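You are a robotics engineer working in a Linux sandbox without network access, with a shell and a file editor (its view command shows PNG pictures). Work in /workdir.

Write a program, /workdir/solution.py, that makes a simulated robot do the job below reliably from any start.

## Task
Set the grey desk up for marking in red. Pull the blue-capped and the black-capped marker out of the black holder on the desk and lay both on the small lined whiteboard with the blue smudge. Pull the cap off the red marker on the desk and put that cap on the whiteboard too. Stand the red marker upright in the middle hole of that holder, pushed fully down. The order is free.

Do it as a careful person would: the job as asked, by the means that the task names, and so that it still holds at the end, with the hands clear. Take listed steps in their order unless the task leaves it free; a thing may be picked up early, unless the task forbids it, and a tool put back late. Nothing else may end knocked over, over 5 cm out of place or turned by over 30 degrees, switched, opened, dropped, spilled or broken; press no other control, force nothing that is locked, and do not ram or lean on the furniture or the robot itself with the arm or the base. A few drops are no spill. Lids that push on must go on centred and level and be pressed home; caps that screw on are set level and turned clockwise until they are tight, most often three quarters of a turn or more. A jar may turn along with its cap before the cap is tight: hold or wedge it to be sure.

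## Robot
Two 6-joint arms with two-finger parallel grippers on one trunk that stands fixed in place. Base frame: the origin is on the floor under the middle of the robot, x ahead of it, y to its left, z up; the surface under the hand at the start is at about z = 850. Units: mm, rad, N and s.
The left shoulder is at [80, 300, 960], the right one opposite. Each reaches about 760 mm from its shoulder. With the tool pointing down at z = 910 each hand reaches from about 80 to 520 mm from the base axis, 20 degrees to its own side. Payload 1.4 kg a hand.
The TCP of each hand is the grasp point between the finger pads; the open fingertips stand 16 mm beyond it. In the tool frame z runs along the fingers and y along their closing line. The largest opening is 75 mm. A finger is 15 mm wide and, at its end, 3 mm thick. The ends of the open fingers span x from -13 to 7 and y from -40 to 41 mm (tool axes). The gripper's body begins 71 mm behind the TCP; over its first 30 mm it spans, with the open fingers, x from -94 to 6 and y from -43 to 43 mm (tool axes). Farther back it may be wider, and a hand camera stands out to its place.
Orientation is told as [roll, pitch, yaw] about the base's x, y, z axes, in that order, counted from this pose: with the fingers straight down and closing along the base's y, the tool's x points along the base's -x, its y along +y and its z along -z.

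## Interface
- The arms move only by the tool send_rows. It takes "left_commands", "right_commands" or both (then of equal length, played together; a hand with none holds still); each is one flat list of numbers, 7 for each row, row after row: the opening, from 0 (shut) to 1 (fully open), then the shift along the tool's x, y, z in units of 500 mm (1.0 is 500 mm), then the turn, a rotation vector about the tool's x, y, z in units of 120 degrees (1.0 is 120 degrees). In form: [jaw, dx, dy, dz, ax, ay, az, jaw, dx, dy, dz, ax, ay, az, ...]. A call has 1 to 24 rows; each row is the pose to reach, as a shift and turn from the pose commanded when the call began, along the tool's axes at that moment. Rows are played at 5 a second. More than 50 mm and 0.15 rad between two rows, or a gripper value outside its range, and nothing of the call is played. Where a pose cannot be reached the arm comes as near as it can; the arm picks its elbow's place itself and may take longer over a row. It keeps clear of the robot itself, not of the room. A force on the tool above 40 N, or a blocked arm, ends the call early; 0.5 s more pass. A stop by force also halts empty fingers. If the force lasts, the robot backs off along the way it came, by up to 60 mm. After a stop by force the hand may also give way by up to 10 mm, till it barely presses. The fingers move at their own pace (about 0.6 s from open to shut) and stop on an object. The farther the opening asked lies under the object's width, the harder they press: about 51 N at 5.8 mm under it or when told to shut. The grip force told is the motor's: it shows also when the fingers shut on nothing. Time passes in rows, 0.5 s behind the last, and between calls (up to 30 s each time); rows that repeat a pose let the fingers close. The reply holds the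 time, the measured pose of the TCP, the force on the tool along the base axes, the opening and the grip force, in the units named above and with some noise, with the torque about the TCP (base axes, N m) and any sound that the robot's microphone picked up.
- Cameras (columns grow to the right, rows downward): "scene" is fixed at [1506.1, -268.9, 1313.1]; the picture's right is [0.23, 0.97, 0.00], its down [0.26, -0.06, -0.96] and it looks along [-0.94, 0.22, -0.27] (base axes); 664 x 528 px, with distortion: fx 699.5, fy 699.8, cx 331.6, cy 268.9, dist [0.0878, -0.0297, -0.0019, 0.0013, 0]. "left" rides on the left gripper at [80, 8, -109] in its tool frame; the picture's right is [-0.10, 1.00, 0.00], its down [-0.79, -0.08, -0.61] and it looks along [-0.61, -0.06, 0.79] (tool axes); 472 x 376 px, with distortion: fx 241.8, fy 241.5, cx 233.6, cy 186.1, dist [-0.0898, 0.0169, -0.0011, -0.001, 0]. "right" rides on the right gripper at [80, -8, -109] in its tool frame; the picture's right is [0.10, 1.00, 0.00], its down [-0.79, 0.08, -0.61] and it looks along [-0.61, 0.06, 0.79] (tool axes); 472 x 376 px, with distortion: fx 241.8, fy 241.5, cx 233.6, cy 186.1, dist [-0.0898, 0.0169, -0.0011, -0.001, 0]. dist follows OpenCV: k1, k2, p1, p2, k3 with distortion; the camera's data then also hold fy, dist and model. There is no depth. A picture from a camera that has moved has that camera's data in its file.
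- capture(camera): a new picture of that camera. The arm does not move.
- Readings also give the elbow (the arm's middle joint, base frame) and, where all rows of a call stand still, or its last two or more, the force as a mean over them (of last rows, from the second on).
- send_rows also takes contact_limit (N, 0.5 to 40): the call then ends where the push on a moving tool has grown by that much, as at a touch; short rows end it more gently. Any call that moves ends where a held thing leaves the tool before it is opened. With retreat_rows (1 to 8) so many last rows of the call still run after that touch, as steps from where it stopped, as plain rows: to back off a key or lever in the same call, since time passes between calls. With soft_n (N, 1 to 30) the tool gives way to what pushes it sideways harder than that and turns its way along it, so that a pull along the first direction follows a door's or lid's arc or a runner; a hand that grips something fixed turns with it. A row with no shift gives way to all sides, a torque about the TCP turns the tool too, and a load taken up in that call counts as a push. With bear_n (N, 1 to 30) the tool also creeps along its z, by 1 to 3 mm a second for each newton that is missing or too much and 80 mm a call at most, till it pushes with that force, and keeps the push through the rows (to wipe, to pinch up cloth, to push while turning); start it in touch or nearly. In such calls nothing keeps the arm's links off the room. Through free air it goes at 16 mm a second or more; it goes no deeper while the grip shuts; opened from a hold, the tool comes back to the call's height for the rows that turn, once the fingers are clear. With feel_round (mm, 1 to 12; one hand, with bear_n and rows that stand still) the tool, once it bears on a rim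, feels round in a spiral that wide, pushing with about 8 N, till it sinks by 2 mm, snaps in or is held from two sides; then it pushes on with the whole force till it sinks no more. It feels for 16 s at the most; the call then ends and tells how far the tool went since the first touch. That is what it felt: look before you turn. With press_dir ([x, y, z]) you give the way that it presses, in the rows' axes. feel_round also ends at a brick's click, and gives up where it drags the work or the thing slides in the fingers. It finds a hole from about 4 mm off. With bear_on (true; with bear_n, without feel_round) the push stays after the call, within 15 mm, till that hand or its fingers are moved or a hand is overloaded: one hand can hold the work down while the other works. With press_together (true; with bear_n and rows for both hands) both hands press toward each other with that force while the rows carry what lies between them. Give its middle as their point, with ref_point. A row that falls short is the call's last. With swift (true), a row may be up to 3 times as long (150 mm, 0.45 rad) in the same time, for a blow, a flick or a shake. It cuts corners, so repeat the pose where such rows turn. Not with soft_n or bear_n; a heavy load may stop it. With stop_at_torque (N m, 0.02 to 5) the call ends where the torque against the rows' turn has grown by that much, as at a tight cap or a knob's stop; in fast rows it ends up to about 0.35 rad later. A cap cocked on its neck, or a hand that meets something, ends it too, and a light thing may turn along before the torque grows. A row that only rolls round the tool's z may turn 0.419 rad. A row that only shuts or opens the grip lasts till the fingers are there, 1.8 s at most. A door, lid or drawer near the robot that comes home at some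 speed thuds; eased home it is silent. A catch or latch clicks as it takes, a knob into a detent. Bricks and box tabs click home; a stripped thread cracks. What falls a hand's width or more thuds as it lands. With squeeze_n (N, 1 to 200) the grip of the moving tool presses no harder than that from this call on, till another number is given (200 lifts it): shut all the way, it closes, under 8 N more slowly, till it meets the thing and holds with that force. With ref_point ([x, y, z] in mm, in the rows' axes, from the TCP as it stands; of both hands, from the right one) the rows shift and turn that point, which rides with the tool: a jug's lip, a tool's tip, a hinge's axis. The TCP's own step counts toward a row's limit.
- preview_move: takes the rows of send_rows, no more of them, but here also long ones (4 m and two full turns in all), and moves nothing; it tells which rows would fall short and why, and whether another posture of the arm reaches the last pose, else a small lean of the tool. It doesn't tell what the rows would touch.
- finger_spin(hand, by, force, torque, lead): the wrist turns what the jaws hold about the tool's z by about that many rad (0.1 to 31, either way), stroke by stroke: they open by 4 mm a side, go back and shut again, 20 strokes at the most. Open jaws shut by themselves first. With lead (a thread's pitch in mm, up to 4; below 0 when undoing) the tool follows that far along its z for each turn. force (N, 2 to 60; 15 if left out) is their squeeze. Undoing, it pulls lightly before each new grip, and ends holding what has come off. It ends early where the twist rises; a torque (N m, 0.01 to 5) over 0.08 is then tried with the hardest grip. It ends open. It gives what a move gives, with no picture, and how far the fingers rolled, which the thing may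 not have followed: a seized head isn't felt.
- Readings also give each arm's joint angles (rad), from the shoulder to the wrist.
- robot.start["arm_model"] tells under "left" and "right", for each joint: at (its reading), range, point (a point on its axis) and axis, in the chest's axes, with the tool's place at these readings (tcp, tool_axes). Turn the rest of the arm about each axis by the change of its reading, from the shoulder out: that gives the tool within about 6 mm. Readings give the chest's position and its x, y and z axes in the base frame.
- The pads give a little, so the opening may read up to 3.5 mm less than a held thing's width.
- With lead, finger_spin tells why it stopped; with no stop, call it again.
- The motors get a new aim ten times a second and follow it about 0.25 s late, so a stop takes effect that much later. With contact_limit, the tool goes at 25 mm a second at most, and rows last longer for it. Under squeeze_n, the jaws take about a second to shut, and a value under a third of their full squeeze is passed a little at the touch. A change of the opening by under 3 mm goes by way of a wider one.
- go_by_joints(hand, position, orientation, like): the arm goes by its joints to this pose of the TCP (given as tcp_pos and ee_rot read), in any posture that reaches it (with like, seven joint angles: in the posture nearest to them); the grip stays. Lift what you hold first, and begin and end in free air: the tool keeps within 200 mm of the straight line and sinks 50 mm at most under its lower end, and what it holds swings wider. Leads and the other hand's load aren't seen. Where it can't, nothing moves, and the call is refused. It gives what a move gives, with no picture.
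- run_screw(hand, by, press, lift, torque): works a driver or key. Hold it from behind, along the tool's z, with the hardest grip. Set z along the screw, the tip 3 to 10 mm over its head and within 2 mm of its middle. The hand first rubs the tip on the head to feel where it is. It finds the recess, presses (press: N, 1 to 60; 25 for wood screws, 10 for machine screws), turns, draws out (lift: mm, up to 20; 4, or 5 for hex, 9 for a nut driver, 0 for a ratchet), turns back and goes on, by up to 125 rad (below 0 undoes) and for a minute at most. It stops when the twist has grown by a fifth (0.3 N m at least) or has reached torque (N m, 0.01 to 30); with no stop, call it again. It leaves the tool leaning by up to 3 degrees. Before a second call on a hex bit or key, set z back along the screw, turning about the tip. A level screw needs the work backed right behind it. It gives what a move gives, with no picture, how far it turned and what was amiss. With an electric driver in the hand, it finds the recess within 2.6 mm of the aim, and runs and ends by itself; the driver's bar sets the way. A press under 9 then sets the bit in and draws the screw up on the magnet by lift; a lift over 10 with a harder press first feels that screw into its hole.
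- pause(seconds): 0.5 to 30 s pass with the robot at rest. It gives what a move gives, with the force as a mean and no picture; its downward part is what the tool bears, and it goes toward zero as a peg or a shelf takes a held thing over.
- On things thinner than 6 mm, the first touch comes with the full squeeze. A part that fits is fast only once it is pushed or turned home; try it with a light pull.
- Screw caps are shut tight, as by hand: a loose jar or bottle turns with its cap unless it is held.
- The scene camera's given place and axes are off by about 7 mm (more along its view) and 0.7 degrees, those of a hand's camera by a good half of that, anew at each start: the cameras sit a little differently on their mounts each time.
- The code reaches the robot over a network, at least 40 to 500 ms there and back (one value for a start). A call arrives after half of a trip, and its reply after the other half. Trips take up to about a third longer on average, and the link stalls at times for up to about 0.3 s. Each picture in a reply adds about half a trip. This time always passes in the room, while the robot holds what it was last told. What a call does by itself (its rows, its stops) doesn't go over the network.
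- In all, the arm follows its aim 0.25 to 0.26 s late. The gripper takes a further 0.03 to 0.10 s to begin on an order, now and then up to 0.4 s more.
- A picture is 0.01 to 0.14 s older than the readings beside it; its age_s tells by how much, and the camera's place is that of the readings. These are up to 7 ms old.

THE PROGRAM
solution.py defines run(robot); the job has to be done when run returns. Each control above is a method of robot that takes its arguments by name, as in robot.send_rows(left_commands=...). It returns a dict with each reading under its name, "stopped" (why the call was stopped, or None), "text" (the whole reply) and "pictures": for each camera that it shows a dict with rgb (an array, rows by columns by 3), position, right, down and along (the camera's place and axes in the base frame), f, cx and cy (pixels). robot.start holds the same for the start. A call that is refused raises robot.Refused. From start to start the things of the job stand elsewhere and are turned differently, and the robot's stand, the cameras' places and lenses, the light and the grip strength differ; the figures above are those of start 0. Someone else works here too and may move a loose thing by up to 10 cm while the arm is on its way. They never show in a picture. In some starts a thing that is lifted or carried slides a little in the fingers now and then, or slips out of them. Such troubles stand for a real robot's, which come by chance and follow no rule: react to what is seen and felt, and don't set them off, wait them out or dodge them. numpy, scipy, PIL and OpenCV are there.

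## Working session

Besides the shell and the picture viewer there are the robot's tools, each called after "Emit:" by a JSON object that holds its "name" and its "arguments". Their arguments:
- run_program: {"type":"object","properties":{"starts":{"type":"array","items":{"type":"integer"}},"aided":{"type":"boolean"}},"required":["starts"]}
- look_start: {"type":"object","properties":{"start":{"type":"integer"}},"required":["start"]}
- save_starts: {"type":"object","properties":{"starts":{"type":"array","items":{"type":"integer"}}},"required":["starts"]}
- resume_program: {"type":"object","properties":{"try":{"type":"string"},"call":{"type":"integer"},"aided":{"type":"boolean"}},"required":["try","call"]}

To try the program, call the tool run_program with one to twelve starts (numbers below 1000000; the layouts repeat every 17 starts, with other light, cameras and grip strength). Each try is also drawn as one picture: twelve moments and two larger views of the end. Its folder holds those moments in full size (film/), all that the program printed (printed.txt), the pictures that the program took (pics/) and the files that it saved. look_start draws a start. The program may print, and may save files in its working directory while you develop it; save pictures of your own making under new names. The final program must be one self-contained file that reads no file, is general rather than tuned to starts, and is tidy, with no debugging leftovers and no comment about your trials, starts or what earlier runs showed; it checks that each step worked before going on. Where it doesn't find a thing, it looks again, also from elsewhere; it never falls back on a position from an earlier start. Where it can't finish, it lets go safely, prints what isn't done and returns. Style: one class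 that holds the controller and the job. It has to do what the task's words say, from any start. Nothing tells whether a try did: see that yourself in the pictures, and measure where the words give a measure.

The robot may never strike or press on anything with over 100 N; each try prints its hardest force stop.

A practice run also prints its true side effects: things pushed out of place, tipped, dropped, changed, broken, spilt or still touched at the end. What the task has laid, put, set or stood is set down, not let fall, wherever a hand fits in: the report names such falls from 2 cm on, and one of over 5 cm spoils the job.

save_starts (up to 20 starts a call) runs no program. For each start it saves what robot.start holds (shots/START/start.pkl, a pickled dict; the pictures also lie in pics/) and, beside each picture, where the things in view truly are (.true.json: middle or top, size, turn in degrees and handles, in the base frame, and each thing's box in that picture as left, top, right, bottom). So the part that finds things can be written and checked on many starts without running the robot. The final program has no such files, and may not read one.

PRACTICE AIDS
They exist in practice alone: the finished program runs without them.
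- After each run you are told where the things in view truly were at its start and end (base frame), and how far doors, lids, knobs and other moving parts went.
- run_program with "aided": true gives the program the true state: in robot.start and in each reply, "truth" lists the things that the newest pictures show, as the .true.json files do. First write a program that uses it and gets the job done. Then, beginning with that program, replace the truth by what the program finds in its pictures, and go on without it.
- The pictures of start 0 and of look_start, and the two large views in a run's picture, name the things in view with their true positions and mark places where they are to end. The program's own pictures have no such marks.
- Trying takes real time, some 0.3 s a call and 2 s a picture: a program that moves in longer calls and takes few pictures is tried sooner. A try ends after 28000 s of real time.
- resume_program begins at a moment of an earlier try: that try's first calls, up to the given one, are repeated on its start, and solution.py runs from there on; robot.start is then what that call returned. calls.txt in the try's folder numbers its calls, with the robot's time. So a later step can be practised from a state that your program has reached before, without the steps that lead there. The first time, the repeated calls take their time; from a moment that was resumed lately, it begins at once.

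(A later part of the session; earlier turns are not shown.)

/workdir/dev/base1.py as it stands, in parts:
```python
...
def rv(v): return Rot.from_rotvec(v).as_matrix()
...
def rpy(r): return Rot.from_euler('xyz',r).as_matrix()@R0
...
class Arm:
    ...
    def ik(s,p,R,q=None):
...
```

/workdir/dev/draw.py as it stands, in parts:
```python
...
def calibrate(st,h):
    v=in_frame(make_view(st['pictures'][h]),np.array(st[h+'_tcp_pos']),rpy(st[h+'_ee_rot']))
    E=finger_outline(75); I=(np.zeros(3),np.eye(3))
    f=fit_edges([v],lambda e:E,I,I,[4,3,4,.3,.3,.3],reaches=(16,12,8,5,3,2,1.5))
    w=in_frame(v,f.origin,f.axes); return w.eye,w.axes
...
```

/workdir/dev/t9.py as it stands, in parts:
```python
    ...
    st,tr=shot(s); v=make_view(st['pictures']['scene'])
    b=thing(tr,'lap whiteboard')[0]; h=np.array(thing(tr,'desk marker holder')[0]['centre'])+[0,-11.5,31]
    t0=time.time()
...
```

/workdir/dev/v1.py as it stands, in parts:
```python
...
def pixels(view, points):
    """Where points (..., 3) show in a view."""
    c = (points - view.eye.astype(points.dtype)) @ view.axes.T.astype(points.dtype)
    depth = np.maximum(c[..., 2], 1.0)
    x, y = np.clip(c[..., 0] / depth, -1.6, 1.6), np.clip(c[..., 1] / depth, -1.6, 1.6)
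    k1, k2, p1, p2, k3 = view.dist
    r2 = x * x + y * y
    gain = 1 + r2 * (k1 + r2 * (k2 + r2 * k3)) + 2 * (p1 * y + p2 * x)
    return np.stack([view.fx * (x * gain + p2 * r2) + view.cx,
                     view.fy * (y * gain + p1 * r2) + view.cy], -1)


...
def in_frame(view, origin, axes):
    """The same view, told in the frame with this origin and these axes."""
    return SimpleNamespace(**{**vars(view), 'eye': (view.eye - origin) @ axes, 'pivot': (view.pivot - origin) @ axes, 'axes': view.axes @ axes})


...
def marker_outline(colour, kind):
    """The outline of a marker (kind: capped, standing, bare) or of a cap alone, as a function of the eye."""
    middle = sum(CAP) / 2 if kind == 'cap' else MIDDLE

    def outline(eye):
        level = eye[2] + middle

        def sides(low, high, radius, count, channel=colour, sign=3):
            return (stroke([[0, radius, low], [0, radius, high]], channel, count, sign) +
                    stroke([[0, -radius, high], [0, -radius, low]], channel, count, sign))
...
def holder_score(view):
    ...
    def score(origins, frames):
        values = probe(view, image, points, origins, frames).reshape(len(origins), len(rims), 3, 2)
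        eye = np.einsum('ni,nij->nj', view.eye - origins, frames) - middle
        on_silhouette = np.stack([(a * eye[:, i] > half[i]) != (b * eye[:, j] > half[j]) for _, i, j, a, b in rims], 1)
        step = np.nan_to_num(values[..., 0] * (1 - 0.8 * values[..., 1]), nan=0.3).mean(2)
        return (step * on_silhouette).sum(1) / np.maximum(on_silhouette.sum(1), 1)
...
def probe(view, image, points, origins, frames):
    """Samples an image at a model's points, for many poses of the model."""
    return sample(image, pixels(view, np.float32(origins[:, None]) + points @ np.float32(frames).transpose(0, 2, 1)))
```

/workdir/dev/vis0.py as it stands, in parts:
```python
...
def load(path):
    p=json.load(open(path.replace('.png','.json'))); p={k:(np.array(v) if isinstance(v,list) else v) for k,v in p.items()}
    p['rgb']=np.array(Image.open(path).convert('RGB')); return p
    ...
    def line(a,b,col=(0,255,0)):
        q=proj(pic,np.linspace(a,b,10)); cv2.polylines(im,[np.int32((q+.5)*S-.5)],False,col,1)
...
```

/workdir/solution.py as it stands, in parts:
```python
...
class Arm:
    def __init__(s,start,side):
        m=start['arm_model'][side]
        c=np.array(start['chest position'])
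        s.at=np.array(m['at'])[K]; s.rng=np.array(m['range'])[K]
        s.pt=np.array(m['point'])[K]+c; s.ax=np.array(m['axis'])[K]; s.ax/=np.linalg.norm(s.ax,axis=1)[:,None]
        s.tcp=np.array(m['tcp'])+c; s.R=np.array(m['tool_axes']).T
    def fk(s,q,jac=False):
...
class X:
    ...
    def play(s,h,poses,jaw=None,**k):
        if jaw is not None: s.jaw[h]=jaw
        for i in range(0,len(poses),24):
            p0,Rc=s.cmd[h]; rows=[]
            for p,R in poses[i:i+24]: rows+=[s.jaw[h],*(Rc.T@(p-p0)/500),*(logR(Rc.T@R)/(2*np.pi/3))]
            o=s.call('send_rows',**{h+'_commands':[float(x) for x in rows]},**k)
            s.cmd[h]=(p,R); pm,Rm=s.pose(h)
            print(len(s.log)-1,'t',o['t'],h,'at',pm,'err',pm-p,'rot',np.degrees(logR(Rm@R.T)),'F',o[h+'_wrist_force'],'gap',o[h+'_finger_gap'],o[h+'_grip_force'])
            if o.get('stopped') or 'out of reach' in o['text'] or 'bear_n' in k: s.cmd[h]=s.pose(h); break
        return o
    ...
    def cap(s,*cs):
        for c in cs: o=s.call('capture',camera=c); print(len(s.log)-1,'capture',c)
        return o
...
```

```bash
cd /workdir/dev; cat > t11.py <<'E'
from base1 import *
import sys
L=pickle.load(open('../runs/005_start4/log.pkl','rb')); st=L[0][2]
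L7=pickle.load(open('../runs/007_start4/log.pkl','rb'))
D0=np.array([3,12,10,8,5,6])/1e3
def seq(L,h,A,D):
    st=L[0][2]; p=np.array(st[h+'_tcp_pos']); R=rpy(st[h+'_ee_rot']); qc=A.ik(p,R,np.array(st[h+'_joint angles'])[K]); s=np.zeros(6); out=[]; qprev=qc.copy()
    for i,(n,k,o) in enumerate(L):
        if n!='send_rows' or h+'_commands' not in k: continue
        p0,Rc=p,R
        for r in np.reshape(k[h+'_commands'],(-1,7)):
            p=p0+Rc@r[1:4]*500; R=Rc@rv(r[4:]*2*np.pi/3); q=A.ik(p,R,qc)
            if q is None: q=qc
            s=np.clip(s+(q-qc)/D,-1,1); qc=q
        q=A.ik(np.array(o[h+'_tcp_pos']),rpy(o[h+'_ee_rot']),np.array(o[h+'_joint angles'])[K])
        if q is None: continue
        flag='STOP' if o.get('stopped') or 'out of reach' in o['text'] or 'bear_n' in k else ''
        out.append((i,s.copy(),(qc-q)*1e3,(q-qprev)*1e3,flag,np.array(o[h+'_tcp_pos']))); qprev=q
        if flag: p=np.array(o[h+'_tcp_pos']); R=rpy(o[h+'_ee_rot']); qc=q
    return out
np.set_printoptions(precision=1,linewidth=200)
for LL,h in ((L,'left'),(L7,'right')):
    print(h)
    for i,s,e,dq,fl,p in seq(LL,h,Arm(st,h),D0): print(i,' '.join('%5.1f'%x for x in s),'|',' '.join('%6.1f'%x for x in e),'|',' '.join('%5.0f'%x for x in dq),fl,p.round())
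E
python3 t11.py
```

```text
left
1  -0.7  -1.0  -1.0   1.0  -0.0  -0.3 |   -1.4   -9.6   -9.4    4.0   -0.1   -3.4 |    -1  -101   -96   211     0     1  [378. 299. 945.]
2   1.0  -1.0   1.0  -1.0   1.0   1.0 |    2.6  -10.6   14.5  -23.4   -3.3    0.4 |   566   -60   686 -2102    12     5  [504.  21. 978.]
4   1.0   1.0  -1.0   1.0   1.0   1.0 |    4.5   12.1   -6.9    2.2   -1.4    0.4 |    -2   198  -238    14    -2    -0  [552.  -9. 971.]
6   1.0   1.0  -1.0   1.0   1.0   1.0 |    5.2   13.5   -6.8    1.8    1.3    0.7 |    -1   161  -259    97    -3    -0  [594. -35. 968.]
7   1.0   1.0  -1.0  -0.7   1.0   1.0 |    5.0   12.7   -8.7  -11.6    5.1    0.9 |     7    17    -0    -0     3     0  [592. -39. 958.]
8   0.5   0.5  -1.0   1.0   0.7   1.0 |    2.2    6.2   -5.9    3.1    1.3    0.9 |     1     1   -14     2     2    -0  [594. -40. 963.]
9   0.5   0.5  -1.0   1.0   0.7   1.0 |    2.3    6.8   -6.0    2.7    3.4    0.5 |    -0    -1     0     0    -2     0  [594. -41. 964.]
10   0.5  -1.0  -1.0   1.0   0.7   1.0 |    1.9  -14.6  -14.4    9.5    5.1   -1.3 |     0   -92   -90   205    -2     2  [ 594.  -41. 1013.]
11   0.9  -1.0   1.0  -1.0   1.0   1.0 |    1.3  -14.5    6.0   -5.0    3.5   -1.2 |     2  -359   459  -105     3     0  [ 512.   10. 1029.]
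12  -1.0   1.0  -1.0   1.0  -0.3   0.8 |   -4.6    9.0   -4.3    0.7    1.9    1.1 |  -377   473  -944  1987    -5    -3  [440. 225. 917.]
15  -1.0   1.0   1.0  -1.0  -0.3   0.8 |   -2.5   12.9   14.9  -12.5   -0.0    0.2 |    -2    25   139  -174     2     1  [443. 226. 871.]
16  -1.0   1.0   1.0  -1.0  -0.3   0.8 |   -4.1   14.4   14.5  -14.6    3.0    0.6 |     2    -2     0     2    -3    -0  [443. 225. 872.]
17   0.5  -1.0  -1.0   1.0  -0.3   1.0 |    1.7   -8.5  -14.9    9.7    3.8    4.4 |    -1   -52   -44   125    -1     1  [429. 228. 906.]
18   1.0  -1.0   1.0  -1.0  -0.3   0.3 |    1.0  -13.6   -1.7    0.8   -5.8   -4.0 |   468  -229   804 -2110    10     4  [508. -47. 974.]
20   1.0   1.0  -1.0   1.0  -0.3   0.3 |    2.9    9.3  -11.2   12.4   -4.1   -2.5 |    -2   196  -280    59    -2    -1  [555. -82. 971.]
22   1.0   1.0  -1.0   1.0  -0.3   0.3 |    2.7   18.3  -17.3   11.4   -1.2   -2.5 |     0   167  -294   124    -3    -0  [ 593. -112.  969.]
23   1.0   1.0  -1.0  -0.4   0.5   0.4 |    4.0   12.2  -10.7    1.1   -0.9   -2.3 |     2    27   -16    -1     3     0  [ 595. -115.  959.]
24   1.0   0.3  -0.9   0.5   0.8   0.4 |    4.9    4.9   -3.7    4.3    1.9   -2.1 |     1    -1    -6     4    -1    -0  [ 595. -116.  962.]
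25   1.0   0.3  -0.9   0.5   0.8   0.4 |    2.3    4.0   -3.3    4.8    0.3   -1.4 |     3     1    -0    -0     2    -1  [ 594. -117.  962.]
26   1.0  -1.0  -1.0   1.0   0.8   0.4 |    1.9  -17.8  -14.6    8.0    2.2   -5.7 |     0   -74   -93   197    -2     4  [ 594. -118. 1008.]
27   1.0  -1.0   1.0  -1.0   1.0   0.4 |    3.1  -15.3    3.2   -5.3    4.3   -5.3 |     0  -378   540  -170    -1    -0  [ 516.  -57. 1025.]
28  -1.0   1.0  -1.0   1.0  -0.3   0.3 |   -1.3   10.5   -5.2    2.0    4.9    1.5 |  -259   462 -1001  2050    -7    -8  [440. 136. 918.]
31  -1.0   1.0   1.0  -1.0  -0.3   0.3 |   -4.0   12.0   22.9  -21.6    3.0   -0.3 |     3     5   166  -178     2     2  [442. 134. 873.]
32  -1.0   1.0   1.0  -1.0  -0.3   0.3 |   -3.4   14.8   15.3  -17.8    5.0    0.4 |    -1    -3     8    -4    -2    -1  [441. 134. 873.]
33   1.0  -1.0  -1.0   1.0  -0.4   1.0 |    2.2  -17.9   -5.2    3.4    2.6    8.0 |     3   -29   -68   129     2     1  [430. 138. 905.]
47  -1.0  -1.0   1.0  -1.0  -0.3  -0.5 |   -1.7  -10.7    7.8   -6.2   -5.2   -3.4 |  -409  -773   911  -550     8     3  [380. 300. 949.]
52   1.0  -1.0   1.0  -1.0  -1.0  -1.0 |    1.4   -6.7    6.8  -12.0   -8.5   -0.7 |   190  -391   662 -1342  -934  -122  [ 360.  110. 1038.]
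54   1.0   1.0  -1.0  -1.0   1.0   1.0 |    7.3    8.0   -5.9  -17.3   10.0   10.3 |   220   242  -136  -135   206    33  [ 390.   39. 1030.]
56   1.0   1.0  -1.0  -1.0   1.0   1.0 |    5.3    6.2   -9.0  -10.8    8.0    9.7 |   102   163  -132   -41   102    15  [ 411.   -6. 1024.]
57   1.0   1.0  -1.0   0.8   1.0   1.0 |    4.7    3.9   -8.6    5.2    7.9    9.0 |     6     6   -19    -2     5     1  [ 414.  -10. 1030.]
58   0.8   1.0   0.0  -0.5   0.9   1.0 |    4.1    5.0    2.1   -7.7    7.2   10.0 |    -0    -1    -1     2    -0    -1  [ 414.  -10. 1030.]
62   0.8   1.0   0.0  -0.5   0.9   1.0 |    3.0    5.2    1.7   -7.4   -1.5    0.5 |     1    -0     0    -0     9    10  [ 414.   -9. 1030.]
65   0.8  -1.0  -1.0   1.0   0.9   1.0 |    3.3  -14.3  -14.9   14.5   -0.5   -1.4 |    -0    -5   -12    31    -1     2  [ 414.   -9. 1031.]
66   0.8  -1.0  -1.0   1.0   0.9   1.0 |    3.8  -23.7  -16.7   -8.9   -1.9    0.3 |    -1   -13   -28    76     1    -2  [ 413.   -8. 1033.]
67   0.8  -1.0  -1.0   1.0   0.9   1.0 |    1.9  -27.9  -25.9  -17.5   -8.1    8.7 |     2   -15   -23    60     6    -8  [ 413.   -8. 1037.]
68   0.8  -1.0  -1.0   1.0   0.9   1.0 |    2.5  -32.5  -31.7  -30.1  -10.0   19.5 |    -1   -12   -28    63     2   -11  [ 413.   -7. 1042.]
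69   0.8  -1.0  -1.0   1.0   0.9   1.0 |    2.3  -39.0  -31.9  -49.1  -15.0   30.0 |     0    -8   -36    69     5   -10  [ 414.   -6. 1047.]
70   0.8  -1.0  -1.0   1.0   0.9   1.0 |    0.8  -42.7  -37.5  -61.3  -22.2   37.3 |     2    -8   -32    62     7    -7  [ 414.   -5. 1052.]
71   0.8  -1.0  -1.0   1.0   0.9   1.0 |    0.9  -50.1  -40.2  -72.2  -25.9   45.9 |    -0    -2   -37    60     4    -9  [ 415.   -5. 1057.]
72   0.8  -1.0  -1.0   1.0   0.9   1.0 |   -0.1  -54.8  -42.7  -86.4  -30.7   52.4 |     1    -3   -39    63     5    -7  [ 415.   -5. 1063.]
76  -1.0  -1.0   1.0   1.0  -1.0  -1.0 |   -4.8   -8.1    7.2   10.8  -10.0   -0.8 |  -223  -345   143    32  -247    17  [ 374.   78. 1135.]
77   0.7   1.0  -1.0   1.0   1.0   1.0 |    1.3   12.0   -6.2    2.5    3.8    4.9 |    -1  1101 -1142  1536   822    91  [441. 182. 918.]
80   0.7   1.0   1.0  -1.0   1.0   1.0 |   -1.0   20.7   20.8  -24.1    4.9    2.7 |     2    13   142  -165    -1     2  [442. 180. 876.]
81   0.7   1.0   1.0  -1.0   1.0   1.0 |   -1.0   21.6   22.3  -30.6    4.9    2.6 |     0    -1    -2     6     0     0  [442. 181. 877.]
82   1.0  -1.0  -1.0   1.0   0.9   1.0 |    3.2   -5.9  -19.0   11.2    2.5    8.9 |     2   -43   -37   107     2     0  [429. 184. 906.]
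89   1.0  -1.0   1.0  -1.0  -1.0  -1.0 |    3.3  -11.4    2.4  -14.6  -11.4   -0.4 |   120  -140    87  -811  -322  -295  [551.  34. 984.]
91  -0.8   1.0  -1.0  -1.0  -1.0  -1.0 |    2.1   18.3  -21.4    0.5   -7.5   -1.7 |    -4   105   -32  -131  -168   -94  [568.   3. 964.]
right
1   0.0   1.0   1.0   1.0   0.8  -0.0 |   -0.2   12.1   12.3   34.8    3.5    3.2 |     0     4     2    -8     0    -3  [422. -24. 973.]
2   0.0   1.0   1.0   1.0   1.0  -0.0 |   -1.3   16.4   23.7   55.4    6.8    1.8 |     1     6    -2    -3    -1     1  [423. -23. 972.]
3   0.0   1.0   1.0   1.0   1.0  -0.0 |   -1.2   24.4   31.4   80.3    9.7   -0.1 |    -0     3     2    -7    -0     2  [423. -23. 971.]
4   0.0   1.0   1.0   1.0   1.0  -0.1 |    0.2   28.9   37.0  110.3   14.9   -0.7 |    -1     6     4   -12    -3     1  [423. -24. 969.]
5   0.0   1.0   1.0   1.0   1.0  -0.1 |   -0.2   -8.9    2.7   53.7    9.7   -3.2 |     0    48    44    75     8     2  [405. -32. 921.]
14  -1.0  -1.0  -1.0  -1.0   1.0   1.0 |   -9.5  -16.4   -5.7   -4.0    6.1   -2.6 |   -10  -153   -74    14   786   143  [ 508. -116. 1001.]
15   1.0   1.0  -1.0   1.0   1.0   1.0 |   -4.7    0.3   -4.2    8.7    4.8   -1.7 |     5   304  -373    38    11     0  [ 590.  -82. 1004.]
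19  -1.0   1.0  -1.0  -1.0  -1.0   0.6 |  -12.7    3.5   -3.8    2.1    0.9   -3.5 |   -11    82   -21   -58   -15    -1  [602. -81. 981.]
20  -1.0   0.1  -1.0   1.0  -1.0   0.2 |  -10.1   -7.7   -3.2   10.9   -2.3   -5.7 |   -18     0   -14    16   -12    -0  [607. -88. 983.]
21   0.3  -1.0  -0.8   1.0  -0.2   0.3 |   -7.4  -19.7   -1.9   13.6    2.3   -5.1 |     1    -1     0     8    -1    -0  [606. -88. 982.]
22   1.0  -1.0  -1.0   1.0   0.4   0.4 |   -5.3  -27.5   -1.8   10.3    6.4   -4.5 |     1    -7    -8    26    -1    -0  [605. -87. 983.]
23   1.0  -1.0  -1.0   1.0   1.0   0.5 |   -3.0  -22.8   -0.3    7.0    8.7   -4.2 |     2   -12   -14    23     2     0  [606. -86. 991.]
26   1.0   1.0   1.0  -1.0   1.0   0.5 |   -3.5    0.1   14.2   -5.4    8.1   -4.1 |     1     2     8   -34     1    -0  [607. -86. 994.]
27   1.0   1.0   1.0  -1.0   1.0   0.5 |   -3.3    4.7   13.1  -11.8    8.3   -4.1 |    -0    22    21   -40    -0     0  [606. -86. 982.]
29   1.0  -1.0  -1.0   1.0   1.0   0.5 |   -3.1  -23.9   -4.2   12.9    8.5   -4.1 |    -0   -35   -37    93    -0    -0  [606. -86. 997.]
30   1.0  -0.3   1.0  -1.0   1.0   0.8 |    0.2  -14.3   13.2   -6.0   11.7   -2.4 |    13    -1    23   -30    13     1  [602. -82. 994.]
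31   1.0   0.8   1.0  -1.0   1.0   0.9 |   -1.1   -2.8    9.6   -6.9    9.4   -2.1 |     5     1    26   -34     6     0  [598. -81. 989.]
32   1.0   1.0   1.0  -1.0   1.0   1.0 |   -0.8    1.2   10.6   -6.9   11.7   -1.7 |     1     8    -1   -12    -1    -0  [599. -80. 988.]
33   0.3   1.0   1.0  -1.0   0.6   0.9 |   -2.5   -0.6   12.9   -7.5    9.0   -1.9 |    -1     6     3    -9     0    -0  [600. -80. 986.]
36   0.3   1.0   1.0  -1.0   0.6   0.9 |   -2.2    4.5   18.2    1.2    8.3   -1.9 |    -0    23    13   -55     1    -0  [602. -80. 980.]
37   0.3   1.0   1.0  -1.0   0.6   0.9 |   -3.4   12.4   26.2   19.3    8.0   -2.0 |     1    22     8   -64     0     0  [604. -78. 979.]
39   0.3  -1.0  -1.0   1.0   0.6   0.9 |   -2.4  -18.8   -9.0   19.6    9.1   -2.0 |    -1   -45   -13   124    -1     0  [598. -81. 981.]
40  -1.0  -1.0  -1.0   1.0  -1.0   0.6 |   -9.3  -22.7  -10.1   15.6    2.3   -3.5 |    -6    -1   -28    38    -6    -0  [602. -82. 985.]
41  -1.0  -1.0  -1.0   1.0  -1.0   0.3 |   -7.9  -23.9   -3.4    9.2    0.9   -4.9 |   -14    -3   -11    16   -11    -0  [605. -88. 988.]
44  -1.0   1.0   1.0  -1.0  -1.0   0.3 |   -7.0    0.8   11.5   -7.3    3.7   -4.9 |    -1     0     7   -30    -3     0  [606. -88. 992.]
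45  -1.0   1.0   1.0  -1.0  -1.0   0.3 |   -7.2   -0.8   15.4   -6.6    2.5   -4.9 |     0    28    16   -47     1     0  [607. -87. 980.]
47  -1.0  -1.0  -1.0   1.0  -1.0   0.3 |   -6.8  -25.4   -0.9   10.3    3.9   -4.7 |    -0   -43   -42   108    -1    -0  [606. -88. 998.]
48  -0.7  -0.3   1.0  -1.0  -0.8   0.3 |   -6.0  -15.4   14.8   -7.5    2.7   -4.9 |     0    -1    36   -43     2     0  [602. -89. 992.]
49  -0.6   0.4   1.0  -1.0  -0.7   0.3 |   -5.0   -6.1   15.0  -12.0    5.6   -4.4 |    -0    -0    23   -27    -2    -0  [600. -90. 989.]
50  -0.5   1.0   0.9  -1.0  -0.7   0.3 |   -6.4    1.3   11.8   -7.1    1.3   -4.8 |     2     1     2   -12     5     0  [600. -90. 990.]
51  -0.1   1.0   1.0  -1.0  -0.5   0.4 |   -5.6   -0.5   13.9   -9.4    4.1   -4.5 |     0    13     5   -16    -2    -0  [600. -89. 984.]
52   0.3   0.6   0.5   0.2  -0.2   0.4 |   -6.6   -5.2   10.0   -0.9    3.0   -4.6 |     2     0    -1     1     2     0  [600. -88. 984.]
55   0.3   1.0   1.0  -1.0  -0.2   0.4 |   -6.3   -1.5   13.6   -6.2    3.4   -4.5 |    -0    24    15   -41    -0    -0  [601. -88. 974.]
56   0.3   1.0   1.0  -1.0  -0.2   0.4 |   -4.9    1.2   14.1   -8.3    5.8   -4.3 |    -1    27    15   -44    -2    -0  [601. -89. 962.]
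57   0.3   1.0   1.0  -1.0  -0.2   0.4 |   -5.5    3.6   12.5   -5.1    4.2   -4.4 |     1    30    15   -48     2     0  [601. -88. 950.]
58   0.3   1.0   1.0  -1.0  -0.2   0.4 |   -5.7   15.8   17.0    9.2    5.0   -4.4 |     0    21     6   -59    -1     0  [603. -87. 949.]
60   0.3  -1.0  -1.0   1.0  -0.2   0.4 |   -4.6  -19.9   -7.6   13.3    6.0   -2.7 |    -1  -114   -55   225    -1    -2  [598. -90. 984.]
61   1.0  -0.7  -1.0   1.0   1.0   0.6 |   -0.0  -17.8   -3.1   10.7   10.4   -2.0 |     3     1   -28    22     3     0  [602. -87. 991.]
62   1.0  -0.1   0.3  -1.0   1.0   0.8 |   -2.1   -9.5    8.0   -3.6   11.4   -0.9 |    10    -1     2    -6     7     0  [600. -83. 992.]
63  -0.2   0.5   1.0  -1.0   0.3   0.7 |   -4.2   -2.4   11.9   -7.7    8.2   -1.4 |    -1     0    15   -22    -0    -0  [599. -84. 990.]
64  -1.0   1.0   1.0  -1.0  -0.8   0.6 |   -6.7   -0.3   16.0   -8.9    4.8   -1.8 |    -3     9     3   -17    -2    -0  [601. -85. 988.]
65  -1.0   1.0   1.0  -1.0  -1.0   0.5 |   -8.8    0.7   13.0   -8.8    2.7   -2.3 |    -2     2    10   -11    -2    -0  [600. -86. 984.]
68  -1.0   1.0   1.0  -1.0  -1.0   0.4 |   -8.9    8.0   16.4    1.5    2.6   -2.5 |     0    21    15   -57     0     0  [601. -86. 979.]
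69  -1.0   1.0   1.0  -1.0  -1.0   0.4 |   -9.1   16.8   19.1   27.1    1.5   -2.6 |     0    22    13   -71     1     0  [603. -85. 978.]
71  -1.0   1.0   1.0  -1.0  -1.0   0.4 |   -9.1   23.2   28.6   53.1    2.4   -2.6 |     0    31     5   -78    -1     0  [607. -83. 977.]
72  -1.0  -1.0  -0.5   1.0  -1.0   0.5 |   -6.9   -5.7   17.4   82.1    6.6   -2.4 |    -2    -8    -3    23    -4    -0  [607. -84. 978.]
73  -1.0  -1.0  -0.5   1.0  -1.0   0.5 |   -7.3   -5.1   15.1   17.7    6.3   -2.5 |     0    -1     2    64     0     0  [602. -86. 962.]
74  -1.0  -1.0   1.0  -1.0  -1.0   0.4 |   -7.5  -20.0   14.5    2.4    4.1   -2.8 |    -4  -185   268   -52    -2    -0  [ 547. -109.  959.]
```

```bash
cd /workdir/dev; cat > core.py <<'E'
"""Sets the desk up for marking in red.

The blue and the black marker go from the holder onto the whiteboard, the red marker's cap is pulled
off and laid beside them, and the red marker is stood in the holder's middle hole. Things are found
by fitting their outlines to the pictures; every grasp and the insertion are steered by sight.
A pose is a pair (origin, axes), the axes as columns. Units: mm, and degrees where not said otherwise.
"""
from itertools import product
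from types import SimpleNamespace

import cv2
import numpy as np
from scipy.spatial.transform import Rotation

UP = np.array([0.0, 0.0, 1.0])
OTHER = {'left': 'right', 'right': 'left'}
DESK = 850.0

# The arms: the joints that move, their dead band (rad) and their stiffness (N mm / rad).
JOINTS = [0, 1, 3, 4, 5, 6]
DEAD_BAND = np.array([3.0, 11.0, 9.0, 8.0, 3.0, 3.5]) / 1000
STIFFNESS = np.array([80.0, 80.0, 80.0, 20.0, 20.0, 15.0]) * 1000
FULL_GAP = 75.0

# The gripper in the tool frame: a finger's outline and root (y from its inner face), the palm, the rest.
FINGER = np.array([[5.7, 24.4, -55.1], [4.5, 7.8, -11.7], [4.1, 3.1, 16.1], [3.3, 0.7, 16.8],
                   [-8.7, 0.3, 15.0], [-43.4, 1.8, -25.6]])
FINGER_ROOT = np.array([[6.0, 27, -68], [-90, 27, -68], [-90, 2, -68]])
PALM = np.array(list(product((4.0, -43, -90), (-44, 0, 44), (-64, -100))))
WRIST_AND_CAMERA = np.array(list(product((-80.0, -8), (-35, 35), (-140, -190))) +
                            list(product((62.0, 98), (-24, 24), (-92, -128))) + [(35, 0, -110)])

# A marker, along its axis from the tail.
PLUG, BAND, CAP = (0.0, 14.0), (89.0, 96.0), (102.0, 142.0)
BARREL_R, CAP_R, NECK_R = 5.5, 6.5, 3.0
MIDDLE = 71.0

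# The holder, about the mouth of its middle hole, and the whiteboard, about the middle of its top.
HOLDER_BOX = np.array([[-29.7, -54.0, -61.7], [29.7, 77.0, -0.2]])
HOLE_PITCH, HOLE_R, HOLE_DEPTH, HOLDER_TOP = 38.5, 7.0, 30.0, DESK + 62
BOARD_HALF, BOARD_TOP = np.array([150.0, 110.0]), DESK + 5


# ---------------------------------------------------------------- geometry

def unit(v):
    v = np.asarray(v, float)
    return v / np.maximum(np.linalg.norm(v, axis=-1, keepdims=True), 1e-9)


def turn(rotvec):
    return Rotation.from_rotvec(rotvec).as_matrix()


def rotvec_of(matrix):
    return Rotation.from_matrix(matrix).as_rotvec()


def angle_between(a, b):
    return np.degrees(np.arccos(np.clip((unit(a) * unit(b)).sum(-1), -1, 1)))


def direction(bearing, dip=0.0):
    """The unit vector with this bearing about z that dips by `dip` below the level."""
    bearing, dip = np.radians(bearing), np.radians(dip)
    return np.stack(np.broadcast_arrays(np.cos(bearing) * np.cos(dip), np.sin(bearing) * np.cos(dip), -np.sin(dip)), -1)


def bearing_of(v):
    return np.degrees(np.arctan2(v[..., 1], v[..., 0]))


def facing(axis, towards):
    """Axes whose z is `axis` and whose x points as well as it can along `towards`."""
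    y = unit(np.cross(axis, towards))
    return np.stack([np.cross(y, axis), y, np.broadcast_to(axis, y.shape)], -1)


def placed(points, origins, frames):
    """A model's points (m, 3) at one pose or at many."""
    return origins[..., None, :] + points @ np.swapaxes(frames, -1, -2)


def grip_at(along, depth, lean):
    """The pose in the tool frame of a marker gripped `along` from its middle, `depth` beyond the TCP."""
    axis = -np.array([np.cos(np.radians(lean)), 0, np.sin(np.radians(lean))])
    return depth * UP - along * axis, facing(axis, UP)


def hand_pose(grip, origin, axis, heading):
    """The tool's pose when a thing held at `grip` lies so and the fingers point about along `heading`."""
    axes = facing(axis, heading) @ facing(grip[1][:, 2], UP).T
    return origin - axes @ grip[0], axes


def from_above(axis, roll):
    """The heading of fingers that come down on a lying thing, rolled about its axis."""
    roll = np.radians(roll)[..., None]
    return unit(np.cross(axis, UP)) * np.sin(roll) - UP * np.cos(roll)


def stood_off(pose, back, rise=0.0):
    return pose[0] - back * pose[1][..., 2] + rise * UP, pose[1]


def spine(thing):
    """Points along a marker's or the cap's axis, about its middle."""
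    return np.outer(np.linspace(-1, 1, 7), UP) * (np.ptp(CAP) / 2 if thing == 'cap' else MIDDLE)


# ---------------------------------------------------------------- arms

def make_arm(start, hand):
    model, chest = start['arm_model'][hand], np.array(start['chest position'])
    at, limits, points, spins = (np.array(model[key], float)[JOINTS] for key in ('at', 'range', 'point', 'axis'))
    return SimpleNamespace(at=at, low=limits[:, 0] + 0.01, high=limits[:, 1] - 0.01, points=points + chest,
                           spins=unit(spins), tcp=model['tcp'] + chest, axes=np.array(model['tool_axes']).T)


def forward(arm, joints):
    """The tool's origin, axes and Jacobian at these joint angles (..., 6)."""
    batch = joints.shape[:-1]
    steps = turn((arm.spins * (joints - arm.at)[..., None]).reshape(-1, 3)).reshape(*batch, 6, 3, 3)
    axes, shift, points, spins = np.broadcast_to(np.eye(3), (*batch, 3, 3)), np.zeros((*batch, 3)), [], []
    for i in range(6):
        points.append(axes @ arm.points[i] + shift)
        spins.append(axes @ arm.spins[i])
        axes = axes @ steps[..., i, :, :]
        shift = points[-1] - axes @ arm.points[i]
    origin, points, spins = axes @ arm.tcp + shift, np.stack(points, -2), np.stack(spins, -2)
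    columns = np.concatenate([np.cross(spins, origin[..., None, :] - points), spins], -1)
    return origin, axes @ arm.axes, np.swapaxes(columns, -1, -2)


def inverse(arm, pose, seed=None):
    """The joint angles that come nearest to one tool pose or to many, and by how much they miss."""
    origins, frames = pose[0].reshape(-1, 3), pose[1].reshape(-1, 3, 3)
    joints = np.tile(arm.at if seed is None else seed, (len(origins), 1))
    weights = np.array([1, 1, 1, 200, 200, 200.0])
    for _ in range(40):
        origin, axes, jacobian = forward(arm, joints)
        error = np.c_[origins - origin, rotvec_of(frames @ np.swapaxes(axes, 1, 2))] * weights
        if np.abs(error).max() < 0.02:
            break
        across = np.swapaxes(jacobian, 1, 2) * weights
        step = np.linalg.solve(across @ np.swapaxes(across, 1, 2) + 50 * np.eye(6), across @ error[..., None])[..., 0]
        joints = np.clip(joints + step / np.maximum(2 * np.abs(step).max(1, keepdims=True), 1), arm.low, arm.high)
    return joints.reshape(*pose[0].shape[:-1], 6), np.linalg.norm(error, axis=1).reshape(pose[0].shape[:-1])


# ---------------------------------------------------------------- pictures

def make_view(picture):
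    """A picture with its camera, and the maps in which colours (tint) and their edges are looked for."""
    rgb = picture['rgb'].astype(np.float32)
    grey = rgb.mean(2)
    plain = (grey > 70) & (rgb.max(2) < 250) & (np.ptp(rgb, axis=2) < 0.3 * grey)
    if plain.sum() > 500:
        rgb /= np.median(rgb[plain] / grey[plain][:, None], 0)
    r, g, b = cv2.split(cv2.GaussianBlur(rgb, (0, 0), 0.6))
    grey = (r + g + b) / 3
    light = grey / max(float(np.percentile(grey, 85)), 1.0)
    red = np.clip(((r - np.maximum(g, b) - np.abs(g - b)) / (r + 15) - 0.1) / 0.2, 0, 1)
    blue = np.clip(((b - np.maximum(r, g) - np.abs(r - g)) / (b + 15) - 0.2) / 0.2, 0, 1)
    black = np.clip((0.5 - light) / 0.2, 0, 1) * (1 - np.maximum(red, blue))
    first, _, second = np.linalg.svd([picture['right'], picture['down'], picture['along']])
    eye = np.array(picture['position'], float)
    return SimpleNamespace(
        eye=eye, pivot=eye, axes=first @ second, lens=[float(picture[key]) for key in ('f', 'fy', 'cx', 'cy')],
        dist=[float(k) for k in picture['dist']], free=np.ones(grey.shape, np.uint8), light=light, tilt=0.7,
        rgb=picture['rgb'],  # DBG
        tint={'red': red, 'blue': blue, 'black': black},
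        edge={'red': r - (g + b) / 2, 'blue': b - (r + g) / 2, 'black': -grey, 'white': grey,
              'hole': -60 * np.log(grey + 8)})


def in_frame(view, origin, axes):
    """The same view, told in the frame with this origin and these axes."""
    return SimpleNamespace(**{**vars(view), 'eye': (view.eye - origin) @ axes,
                              'pivot': (view.pivot - origin) @ axes, 'axes': view.axes @ axes})


def pixels(view, points):
    """Where points (..., 3) show in a view."""
    seen = (points - view.eye.astype(points.dtype)) @ view.axes.T.astype(points.dtype)
    depth = np.maximum(seen[..., 2], 1.0)
    x, y = np.clip(seen[..., 0] / depth, -1.6, 1.6), np.clip(seen[..., 1] / depth, -1.6, 1.6)
    (fx, fy, cx, cy), (k1, k2, p1, p2, k3) = view.lens, view.dist
    r2 = x * x + y * y
    gain = 1 + r2 * (k1 + r2 * (k2 + r2 * k3)) + 2 * (p1 * y + p2 * x)
    return np.stack([fx * (x * gain + p2 * r2) + cx, fy * (y * gain + p1 * r2) + cy], -1)


def sample(image, uv):
    return cv2.remap(image, uv.astype(np.float32), None, cv2.INTER_LINEAR, borderMode=cv2.BORDER_REPLICATE)


def masked(view, image):
    """The image with NaN on its border and where the gripper hides it."""
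    image = np.where(view.free > 0, image, np.float32(np.nan))
    image[[0, -1]] = image[:, [0, -1]] = np.nan
    return image


def probe(view, image, points, origins, frames):
    """Samples an image at a model's points, for many poses of the model."""
    return sample(image, pixels(view, placed(np.float32(points), np.float32(origins), np.float32(frames))))


def hide_gripper(view, gap):
    """Marks the pixels that the gripper covers, in a view told in the tool frame."""
    finger = np.vstack([FINGER, FINGER_ROOT]) + [0, gap / 2, 0]
    parts = [finger[corners] * [1, side, 1] for side in (1, -1) for corners in ([1, 2, 3, 4, 5], [0, 1, 5, 6, 7, 8])]
    for part in parts + [PALM]:
        cv2.fillConvexPoly(view.free, cv2.convexHull(np.int32(np.round(pixels(view, part)))), 0)
    view.free[:] = cv2.erode(view.free, np.ones((3, 3), np.uint8))


# ---------------------------------------------------------------- finding things roughly

def search(score, prior, spread, count=30000):
    """The best-scoring pose within `spread` (shift, then turn) of the prior: the best tries are kept and varied."""
    random = np.random.default_rng(0)
    spread = np.asarray(spread, float)
    tries = random.uniform(-1, 1, (count, 6)) * spread
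    jitter = np.minimum(spread / 3, [8, 8, 8, 5, 5, 8])
    for shrink in (1, 0.7, 0.5, 0.35, 0.2, 0.1):
        origins = prior[0] + tries[:, :3]
        frames = Rotation.from_euler('zyx', tries[:, :2:-1], degrees=True).as_matrix() @ prior[1]
        marks = np.concatenate([score(origins[i:i + 20000], frames[i:i + 20000]) for i in range(0, len(tries), 20000)])
        order = np.argsort(-marks * (1 - 0.015 * ((tries / np.maximum(spread, 1e-6)) ** 2).sum(1)))
        kept = tries[order[:int(200 * shrink)]]
        varied = np.repeat(kept, 30, 0) + random.normal(size=(30 * len(kept), 6)) * jitter * shrink
        tries = np.vstack([kept, np.clip(varied, -spread, spread)])
    return (origins[order[0]], frames[order[0]]), float(marks[order[0]])


def marker_score(view, colour, parts):
    """Scores poses (0 to 1) by how well a marker's stripes show there. Parts: plug, barrel, neck, cap."""
    def spots(lengths, across=(0,), near=4.5):
        return [[near, y, length] for length in lengths for y in across]

    patches = {
        'plug': [(spots((3, 7, 11), (-2, 2)), True, 1.5), (spots((18, 22)), False, 1),
                 (spots((4, 10), (-10, 10), 0) + spots([-8], near=0), False, 1)],
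        'barrel': [(spots((45, 58, 71, 84), (-2.5, 2.5)), False, 1.5), (spots([92.5], (-2, 2)), True, 1),
                   (spots([99], (-2, 2)), False, 0.7)],
        'neck': [(spots((110, 116, 122), near=2), True, 1),
                 (spots((112, 120), (-6, 6), 0) + spots([138], (-2, 2)), False, 1)],
        'cap': [(spots((106, 116, 127, 138), (-3.5, 3.5)), True, 2), (spots((110, 134), (-11.5, 11.5), 0), False, 1),
                (spots([151], near=0), False, 0.5)]}
    groups = [group for part in parts for group in patches[part]]
    if 'barrel' not in parts:
        groups.append((spots((93, 88), near=0), False, 0.7))
    middle = middle_of(parts) * UP
    points = np.array([spot for group in groups for spot in group[0]]) - middle
    anchors = np.array([np.mean(group[0], 0) * UP for group in groups if group[1]]) - middle
    image = masked(view, view.tint[colour])

    def score(origins, frames):
        marks = np.zeros(len(origins))
        likely = (probe(view, image, anchors, origins, frames) > 0.3).any(1)
        if likely.any():
            origins = origins[likely]
            values = probe(view, image, points, origins, facing(frames[likely, :, 2], view.eye - origins))
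            total = 0
            for (_, coloured, weight), part in zip(groups, np.split(values, np.cumsum([len(g[0]) for g in groups]), 1)):
                part = np.nan_to_num(part if coloured else 1 - part, nan=0.35 if coloured else 0.8)
                total = total + weight * np.log(0.05 + 0.95 * part.mean(1))
            marks[likely] = np.exp(total / sum(group[2] for group in groups))
        return marks
    return score


def middle_of(parts):
    """Where along a marker the origin of its model lies: a cap alone has its own."""
    return MIDDLE if 'barrel' in parts else sum(CAP) / 2


def holder_score(view):
    """Scores poses by how well a dark box on a lighter ground fills the holder's silhouette."""
    middle, half = HOLDER_BOX.mean(0), np.ptp(HOLDER_BOX, axis=0) / 2
    rims = [(*order, a, b) for order in ((0, 1, 2), (1, 2, 0), (2, 0, 1)) for a in (-1, 1) for b in (-1, 1)]
    points = np.zeros((len(rims), 3, 2, 3))
    for spots, (along, first, second, a, b) in zip(points, rims):
        spots[..., along] = half[along] * np.array([[-0.75], [0], [0.75]])
        spots[..., first], spots[..., second] = a * (half[first] + [-3, 3]), b * (half[second] + [-3, 3])
    points = points.reshape(-1, 3) + middle
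    image = masked(view, view.light + 0.08)

    def score(origins, frames):
        inside, outside = np.moveaxis(probe(view, image, points, origins, frames).reshape(-1, len(rims), 3, 2), -1, 0)
        step = np.clip((0.85 - inside) / 0.3, 0, 1) * (0.2 + 0.8 * np.clip((outside / inside - 1.05) / 0.5, 0, 1))
        eye = np.einsum('ni,nij->nj', view.eye - origins, frames) - middle
        outer = np.stack([(a * eye[:, i] > half[i]) != (b * eye[:, j] > half[j]) for _, i, j, a, b in rims], 1)
        return (np.nan_to_num(step, nan=0.4).mean(2) * outer).sum(1) / np.maximum(outer.sum(1), 1)
    return score


def board_score(view):
    """Scores poses by how well a bright rectangle with a blue smudge in its middle shows there."""
    spots = np.vstack([direction(np.arange(0, 360, 45)) * radius for radius in (7, 18, 85)])
    rim = np.array([[*np.roll([side * (BOARD_HALF[k] + off), share * BOARD_HALF[1 - k]], k), 0] for k, side, share, off
                    in product((0, 1), (-1, 1), np.linspace(-0.85, 0.85, 5), (-7, 2, 7))])
    bluish = view.edge['blue'] / (view.edge['white'] + 30) * np.clip((view.light - 0.3) / 0.2, 0, 1)
    bluish, bright = masked(view, cv2.GaussianBlur(bluish, (0, 0), 2)), masked(view, np.log(view.light + 0.15))

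    def score(origins, frames):
        blue = probe(view, bluish, spots, origins, frames)
        around = np.clip(np.nan_to_num(blue[:, 16:]), -0.05, 0.1).mean(1, keepdims=True)
        smudge = np.nan_to_num(np.clip((blue[:, :16] - around) / 0.1, 0, 1), nan=0.4).mean(1)
        light = probe(view, bright, rim, origins, frames).reshape(len(origins), -1, 3)
        step = np.nan_to_num(np.clip((light[..., 0] - light[..., 1:].min(2)) / 0.08, 0, 1), nan=0.3).mean(1)
        return (0.05 + 0.95 * smudge) ** 0.35 * (0.05 + 0.95 * step) ** 0.65
    return score


# ---------------------------------------------------------------- fitting outlines

def stroke(corners, channel, count, swell=1.0):
    """Edge samples (point, tangent, channel, swell) along a polyline that has `channel` high on its left.

    `swell` tells how much blur pushes such an edge outward; 0 marks an edge of either sign.
    """
    corners = np.asarray(corners, float)
    return [(a + (b - a) * (i + 0.5) / count, unit(b - a), channel, swell)
            for a, b in zip(corners, corners[1:]) for i in range(count)]


def finger_outline(_):
    side = FINGER + [0, FULL_GAP / 2, 0]
    return [edge for corners in (side, side[::-1] * [1, -1, 1]) for a, b in zip(corners, corners[1:])
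            for edge in stroke([a, b], 'black', int(np.clip(np.linalg.norm(a - b) / 3, 3, 12)))]


def marker_outline(colour, parts):
    """The outline of these parts of a marker, as a function of the eye's place in the marker's frame."""
    middle = middle_of(parts)

    def outline(eye):
        level = eye[2] + middle

        def sides(low, high, radius, count, channel=colour, swell=3.0):
            return (stroke([[0, radius, low], [0, radius, high]], channel, count, swell) +
                    stroke([[0, -radius, high], [0, -radius, low]], channel, count, swell))

        def rim(at, radius, coloured_above, end=False):
            arc = direction(np.linspace(-40, 40, 6) * (1 if coloured_above else -1)) * radius
            far_side = end and (level < at) == coloured_above
            return stroke(arc * [-1 if far_side else 1, 1, 1] + at * UP, colour, 1)

        edges = []
        if 'plug' in parts:
            edges += sides(PLUG[0] + 2, PLUG[1] - 2, BARREL_R - 0.2, 7)
            edges += rim(PLUG[0], BARREL_R, True, end=True) + rim(PLUG[1], BARREL_R, False)
        if 'barrel' in parts:
            edges += sides(BAND[0] + 1.5, BAND[1] - 1.5, BARREL_R, 4)
            edges += rim(BAND[0], BARREL_R, True) + rim(BAND[1], BARREL_R, False)
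        if 'barrel' in parts and 'plug' not in parts:
            edges += sides(45, BAND[0] - 3, BARREL_R, 6, 'white', 0)
        if 'neck' in parts:
            edges += sides(CAP[0] + 5, CAP[0] + 16, NECK_R, 4)
        if 'cap' in parts:
            alone = 'barrel' not in parts
            edges += sides(CAP[0] + 3, CAP[1] - 3, CAP_R, 8) + rim(CAP[1], CAP_R - 0.5, False, end=True)
            edges += rim(CAP[0], CAP_R if alone or level > CAP[0] else BARREL_R, True, end=alone)
        spin = facing(UP, eye)
        return [(spin @ (point - middle * UP), spin @ tangent, *rest) for point, tangent, *rest in edges]
    return outline


def holder_outline(eye):
    """The holder's silhouette and the rims of its holes."""
    corners = np.array(list(product(*HOLDER_BOX.T)))
    rays = (corners - eye) @ facing(unit(HOLDER_BOX.mean(0) - eye), UP + 1e-3)
    hull = cv2.convexHull(np.float32(rays[:, :2] / np.maximum(rays[:, 2:], 1)), returnPoints=False).ravel()[::-1]
    edges = []
    for a, b in zip(corners[hull], corners[np.roll(hull, -1)]):
        edges += stroke([a + 0.04 * (b - a), b + 0.04 * (a - b)], 'black', int(np.linalg.norm(b - a) / 6))
    for y in (-HOLE_PITCH, 0, HOLE_PITCH):
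        edges += stroke(direction(np.linspace(0, 360, 21)) * HOLE_R + [0, y, 0], 'hole', 1, 0.5)
    return edges


def board_outline(_):
    return stroke(np.c_[[[1, 1], [-1, 1], [-1, -1], [1, -1], [1, 1]] * BOARD_HALF, np.zeros(5)], 'white', 16)


def find_edges(view, outline, pose, reach):
    """Looks across each sample of an outline, `reach` pixels to either side, for the step in the picture."""
    points, tangents, channels, swells = map(np.array, zip(*outline((view.eye - pose[0]) @ pose[1])))
    uv = pixels(view, placed(points, *pose))
    along = unit(pixels(view, placed(points + tangents, *pose)) - uv)
    out = along[:, ::-1] * [-1, 1]
    steps = np.arange(-reach - 1.5, reach + 1.51, 0.5)
    lines = uv[:, None] + out[:, None] * steps[:, None]
    profile = np.zeros(lines.shape[:2])
    for name in set(channels):
        mine = channels == name
        profile[mine] = sum(sample(view.edge[name], lines[mine] + k * along[mine, None]) for k in (-1, 0, 1)) / 3
    drop, steps = profile[:, :-4] - profile[:, 4:], steps[2:-2]
    drop = np.where(swells[:, None] == 0, np.abs(drop), drop)
    peak = (drop[:, 1:-1] >= drop[:, :-2]) & (drop[:, 1:-1] >= drop[:, 2:])
    merit = peak * np.sqrt(np.maximum(drop[:, 1:-1], 0)) * np.exp(-0.7 * (steps[1:-1] / reach) ** 2)
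    best = merit.argmax(1) + 1
    before, top, after = (drop[np.arange(len(points)), best + k] for k in (-1, 0, 1))
    shift = steps[best] + np.clip(0.25 * (after - before) / np.maximum(2 * top - before - after, 1e-3), -0.25, 0.25)
    found = uv + out * shift[:, None]
    clear = np.isfinite(sample(masked(view, view.light), np.stack([uv - 2 * out, uv + 2 * out, found], 1))).all(1)
    strength = np.clip((top - 3) / 25, 0, 1) * (merit.max(1) > 0) * clear
    return SimpleNamespace(points=points, found=found, out=out, strength=strength, clear=clear, swells=swells)


def fit_edges(views, outline, starts, prior, sigma, slack=0.0, reaches=(4, 3, 2.5, 2, 1.5, 1.5)):
    """Refines a pose so that the outline lies on the pictures' edges, from a rough pose in each view.

    `prior` and `sigma` hold the pose where the pictures tell little. With `slack`, the views share an
    unknown turn about their pivots (`skew`), and each has a little play of its own. `match` is the
    share of the outline that the last view shows.
    """
    origin, axes = starts[-1]
    own = np.r_[np.radians([0.1 * slack] * 3), [0.2 * slack] * 3, 0.3]
    sigma = np.r_[sigma[:3], np.radians(sigma[3:]), np.radians([slack] * 3), np.tile(own, len(views))] + 1e-5
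    shared, play = np.zeros(3), np.zeros((len(views), 7))

    def as_seen(i):
        skew = turn(shared + play[i, :3])
        return views[i].pivot + skew @ (origin - views[i].pivot) + play[i, 3:6], skew @ axes

    for reach in reaches:
        seen = [find_edges(view, outline, pose, reach) for view, pose in zip(views, starts)]
        for _ in range(4):
            rows, misses, weights = [], [], []
            for i, (view, edges) in enumerate(zip(views, seen)):
                pose = as_seen(i)
                points = placed(edges.points, *pose)
                uv = pixels(view, points)
                slope = np.stack([((pixels(view, points + d / 10) - uv) * edges.out).sum(1) * 10 for d in np.eye(3)], 1)
                swing = np.cross(points - view.pivot, slope)
                mine = np.zeros((len(points), len(views), 7))
                mine[:, i] = np.c_[swing, slope, edges.swells]
                rows.append(np.c_[slope, np.cross(points - pose[0], slope), swing, mine.reshape(len(points), -1)])
                misses.append(((edges.found - uv) * edges.out).sum(1) - play[i, 6] * edges.swells)
                weights.append(edges.strength / (1 + (2 * misses[-1] / reach) ** 2) ** 2)
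            match = weights[-1].sum() / max(seen[-1].clear.sum(), 15)
            rows, misses, weights = np.vstack(rows), np.concatenate(misses), np.concatenate(weights) / 0.6 ** 2
            pull = np.r_[prior[0] - origin, rotvec_of(prior[1] @ axes.T), -shared, -play.ravel()]
            step = np.linalg.solve(rows.T @ (rows * weights[:, None]) + np.diag(sigma ** -2.0),
                                   rows.T @ (weights * misses) + pull / sigma ** 2)
            origin, axes = origin + step[:3], turn(step[3:6]) @ axes
            shared, play = shared + step[6:9], play + step[9:].reshape(-1, 7)
        starts = [as_seen(i) for i in range(len(views))]
    DEBUG.fit(views, outline, starts, seen, match)  # DBG
    return SimpleNamespace(pose=(origin, axes), skew=turn(shared), seen=starts, match=match)


def level(pose, height):
    """The same place and heading, flat at this height."""
    return np.r_[pose[0][:2], height], facing(UP, pose[1][:, 0])


def see_holder(view, near, reach, yaw):
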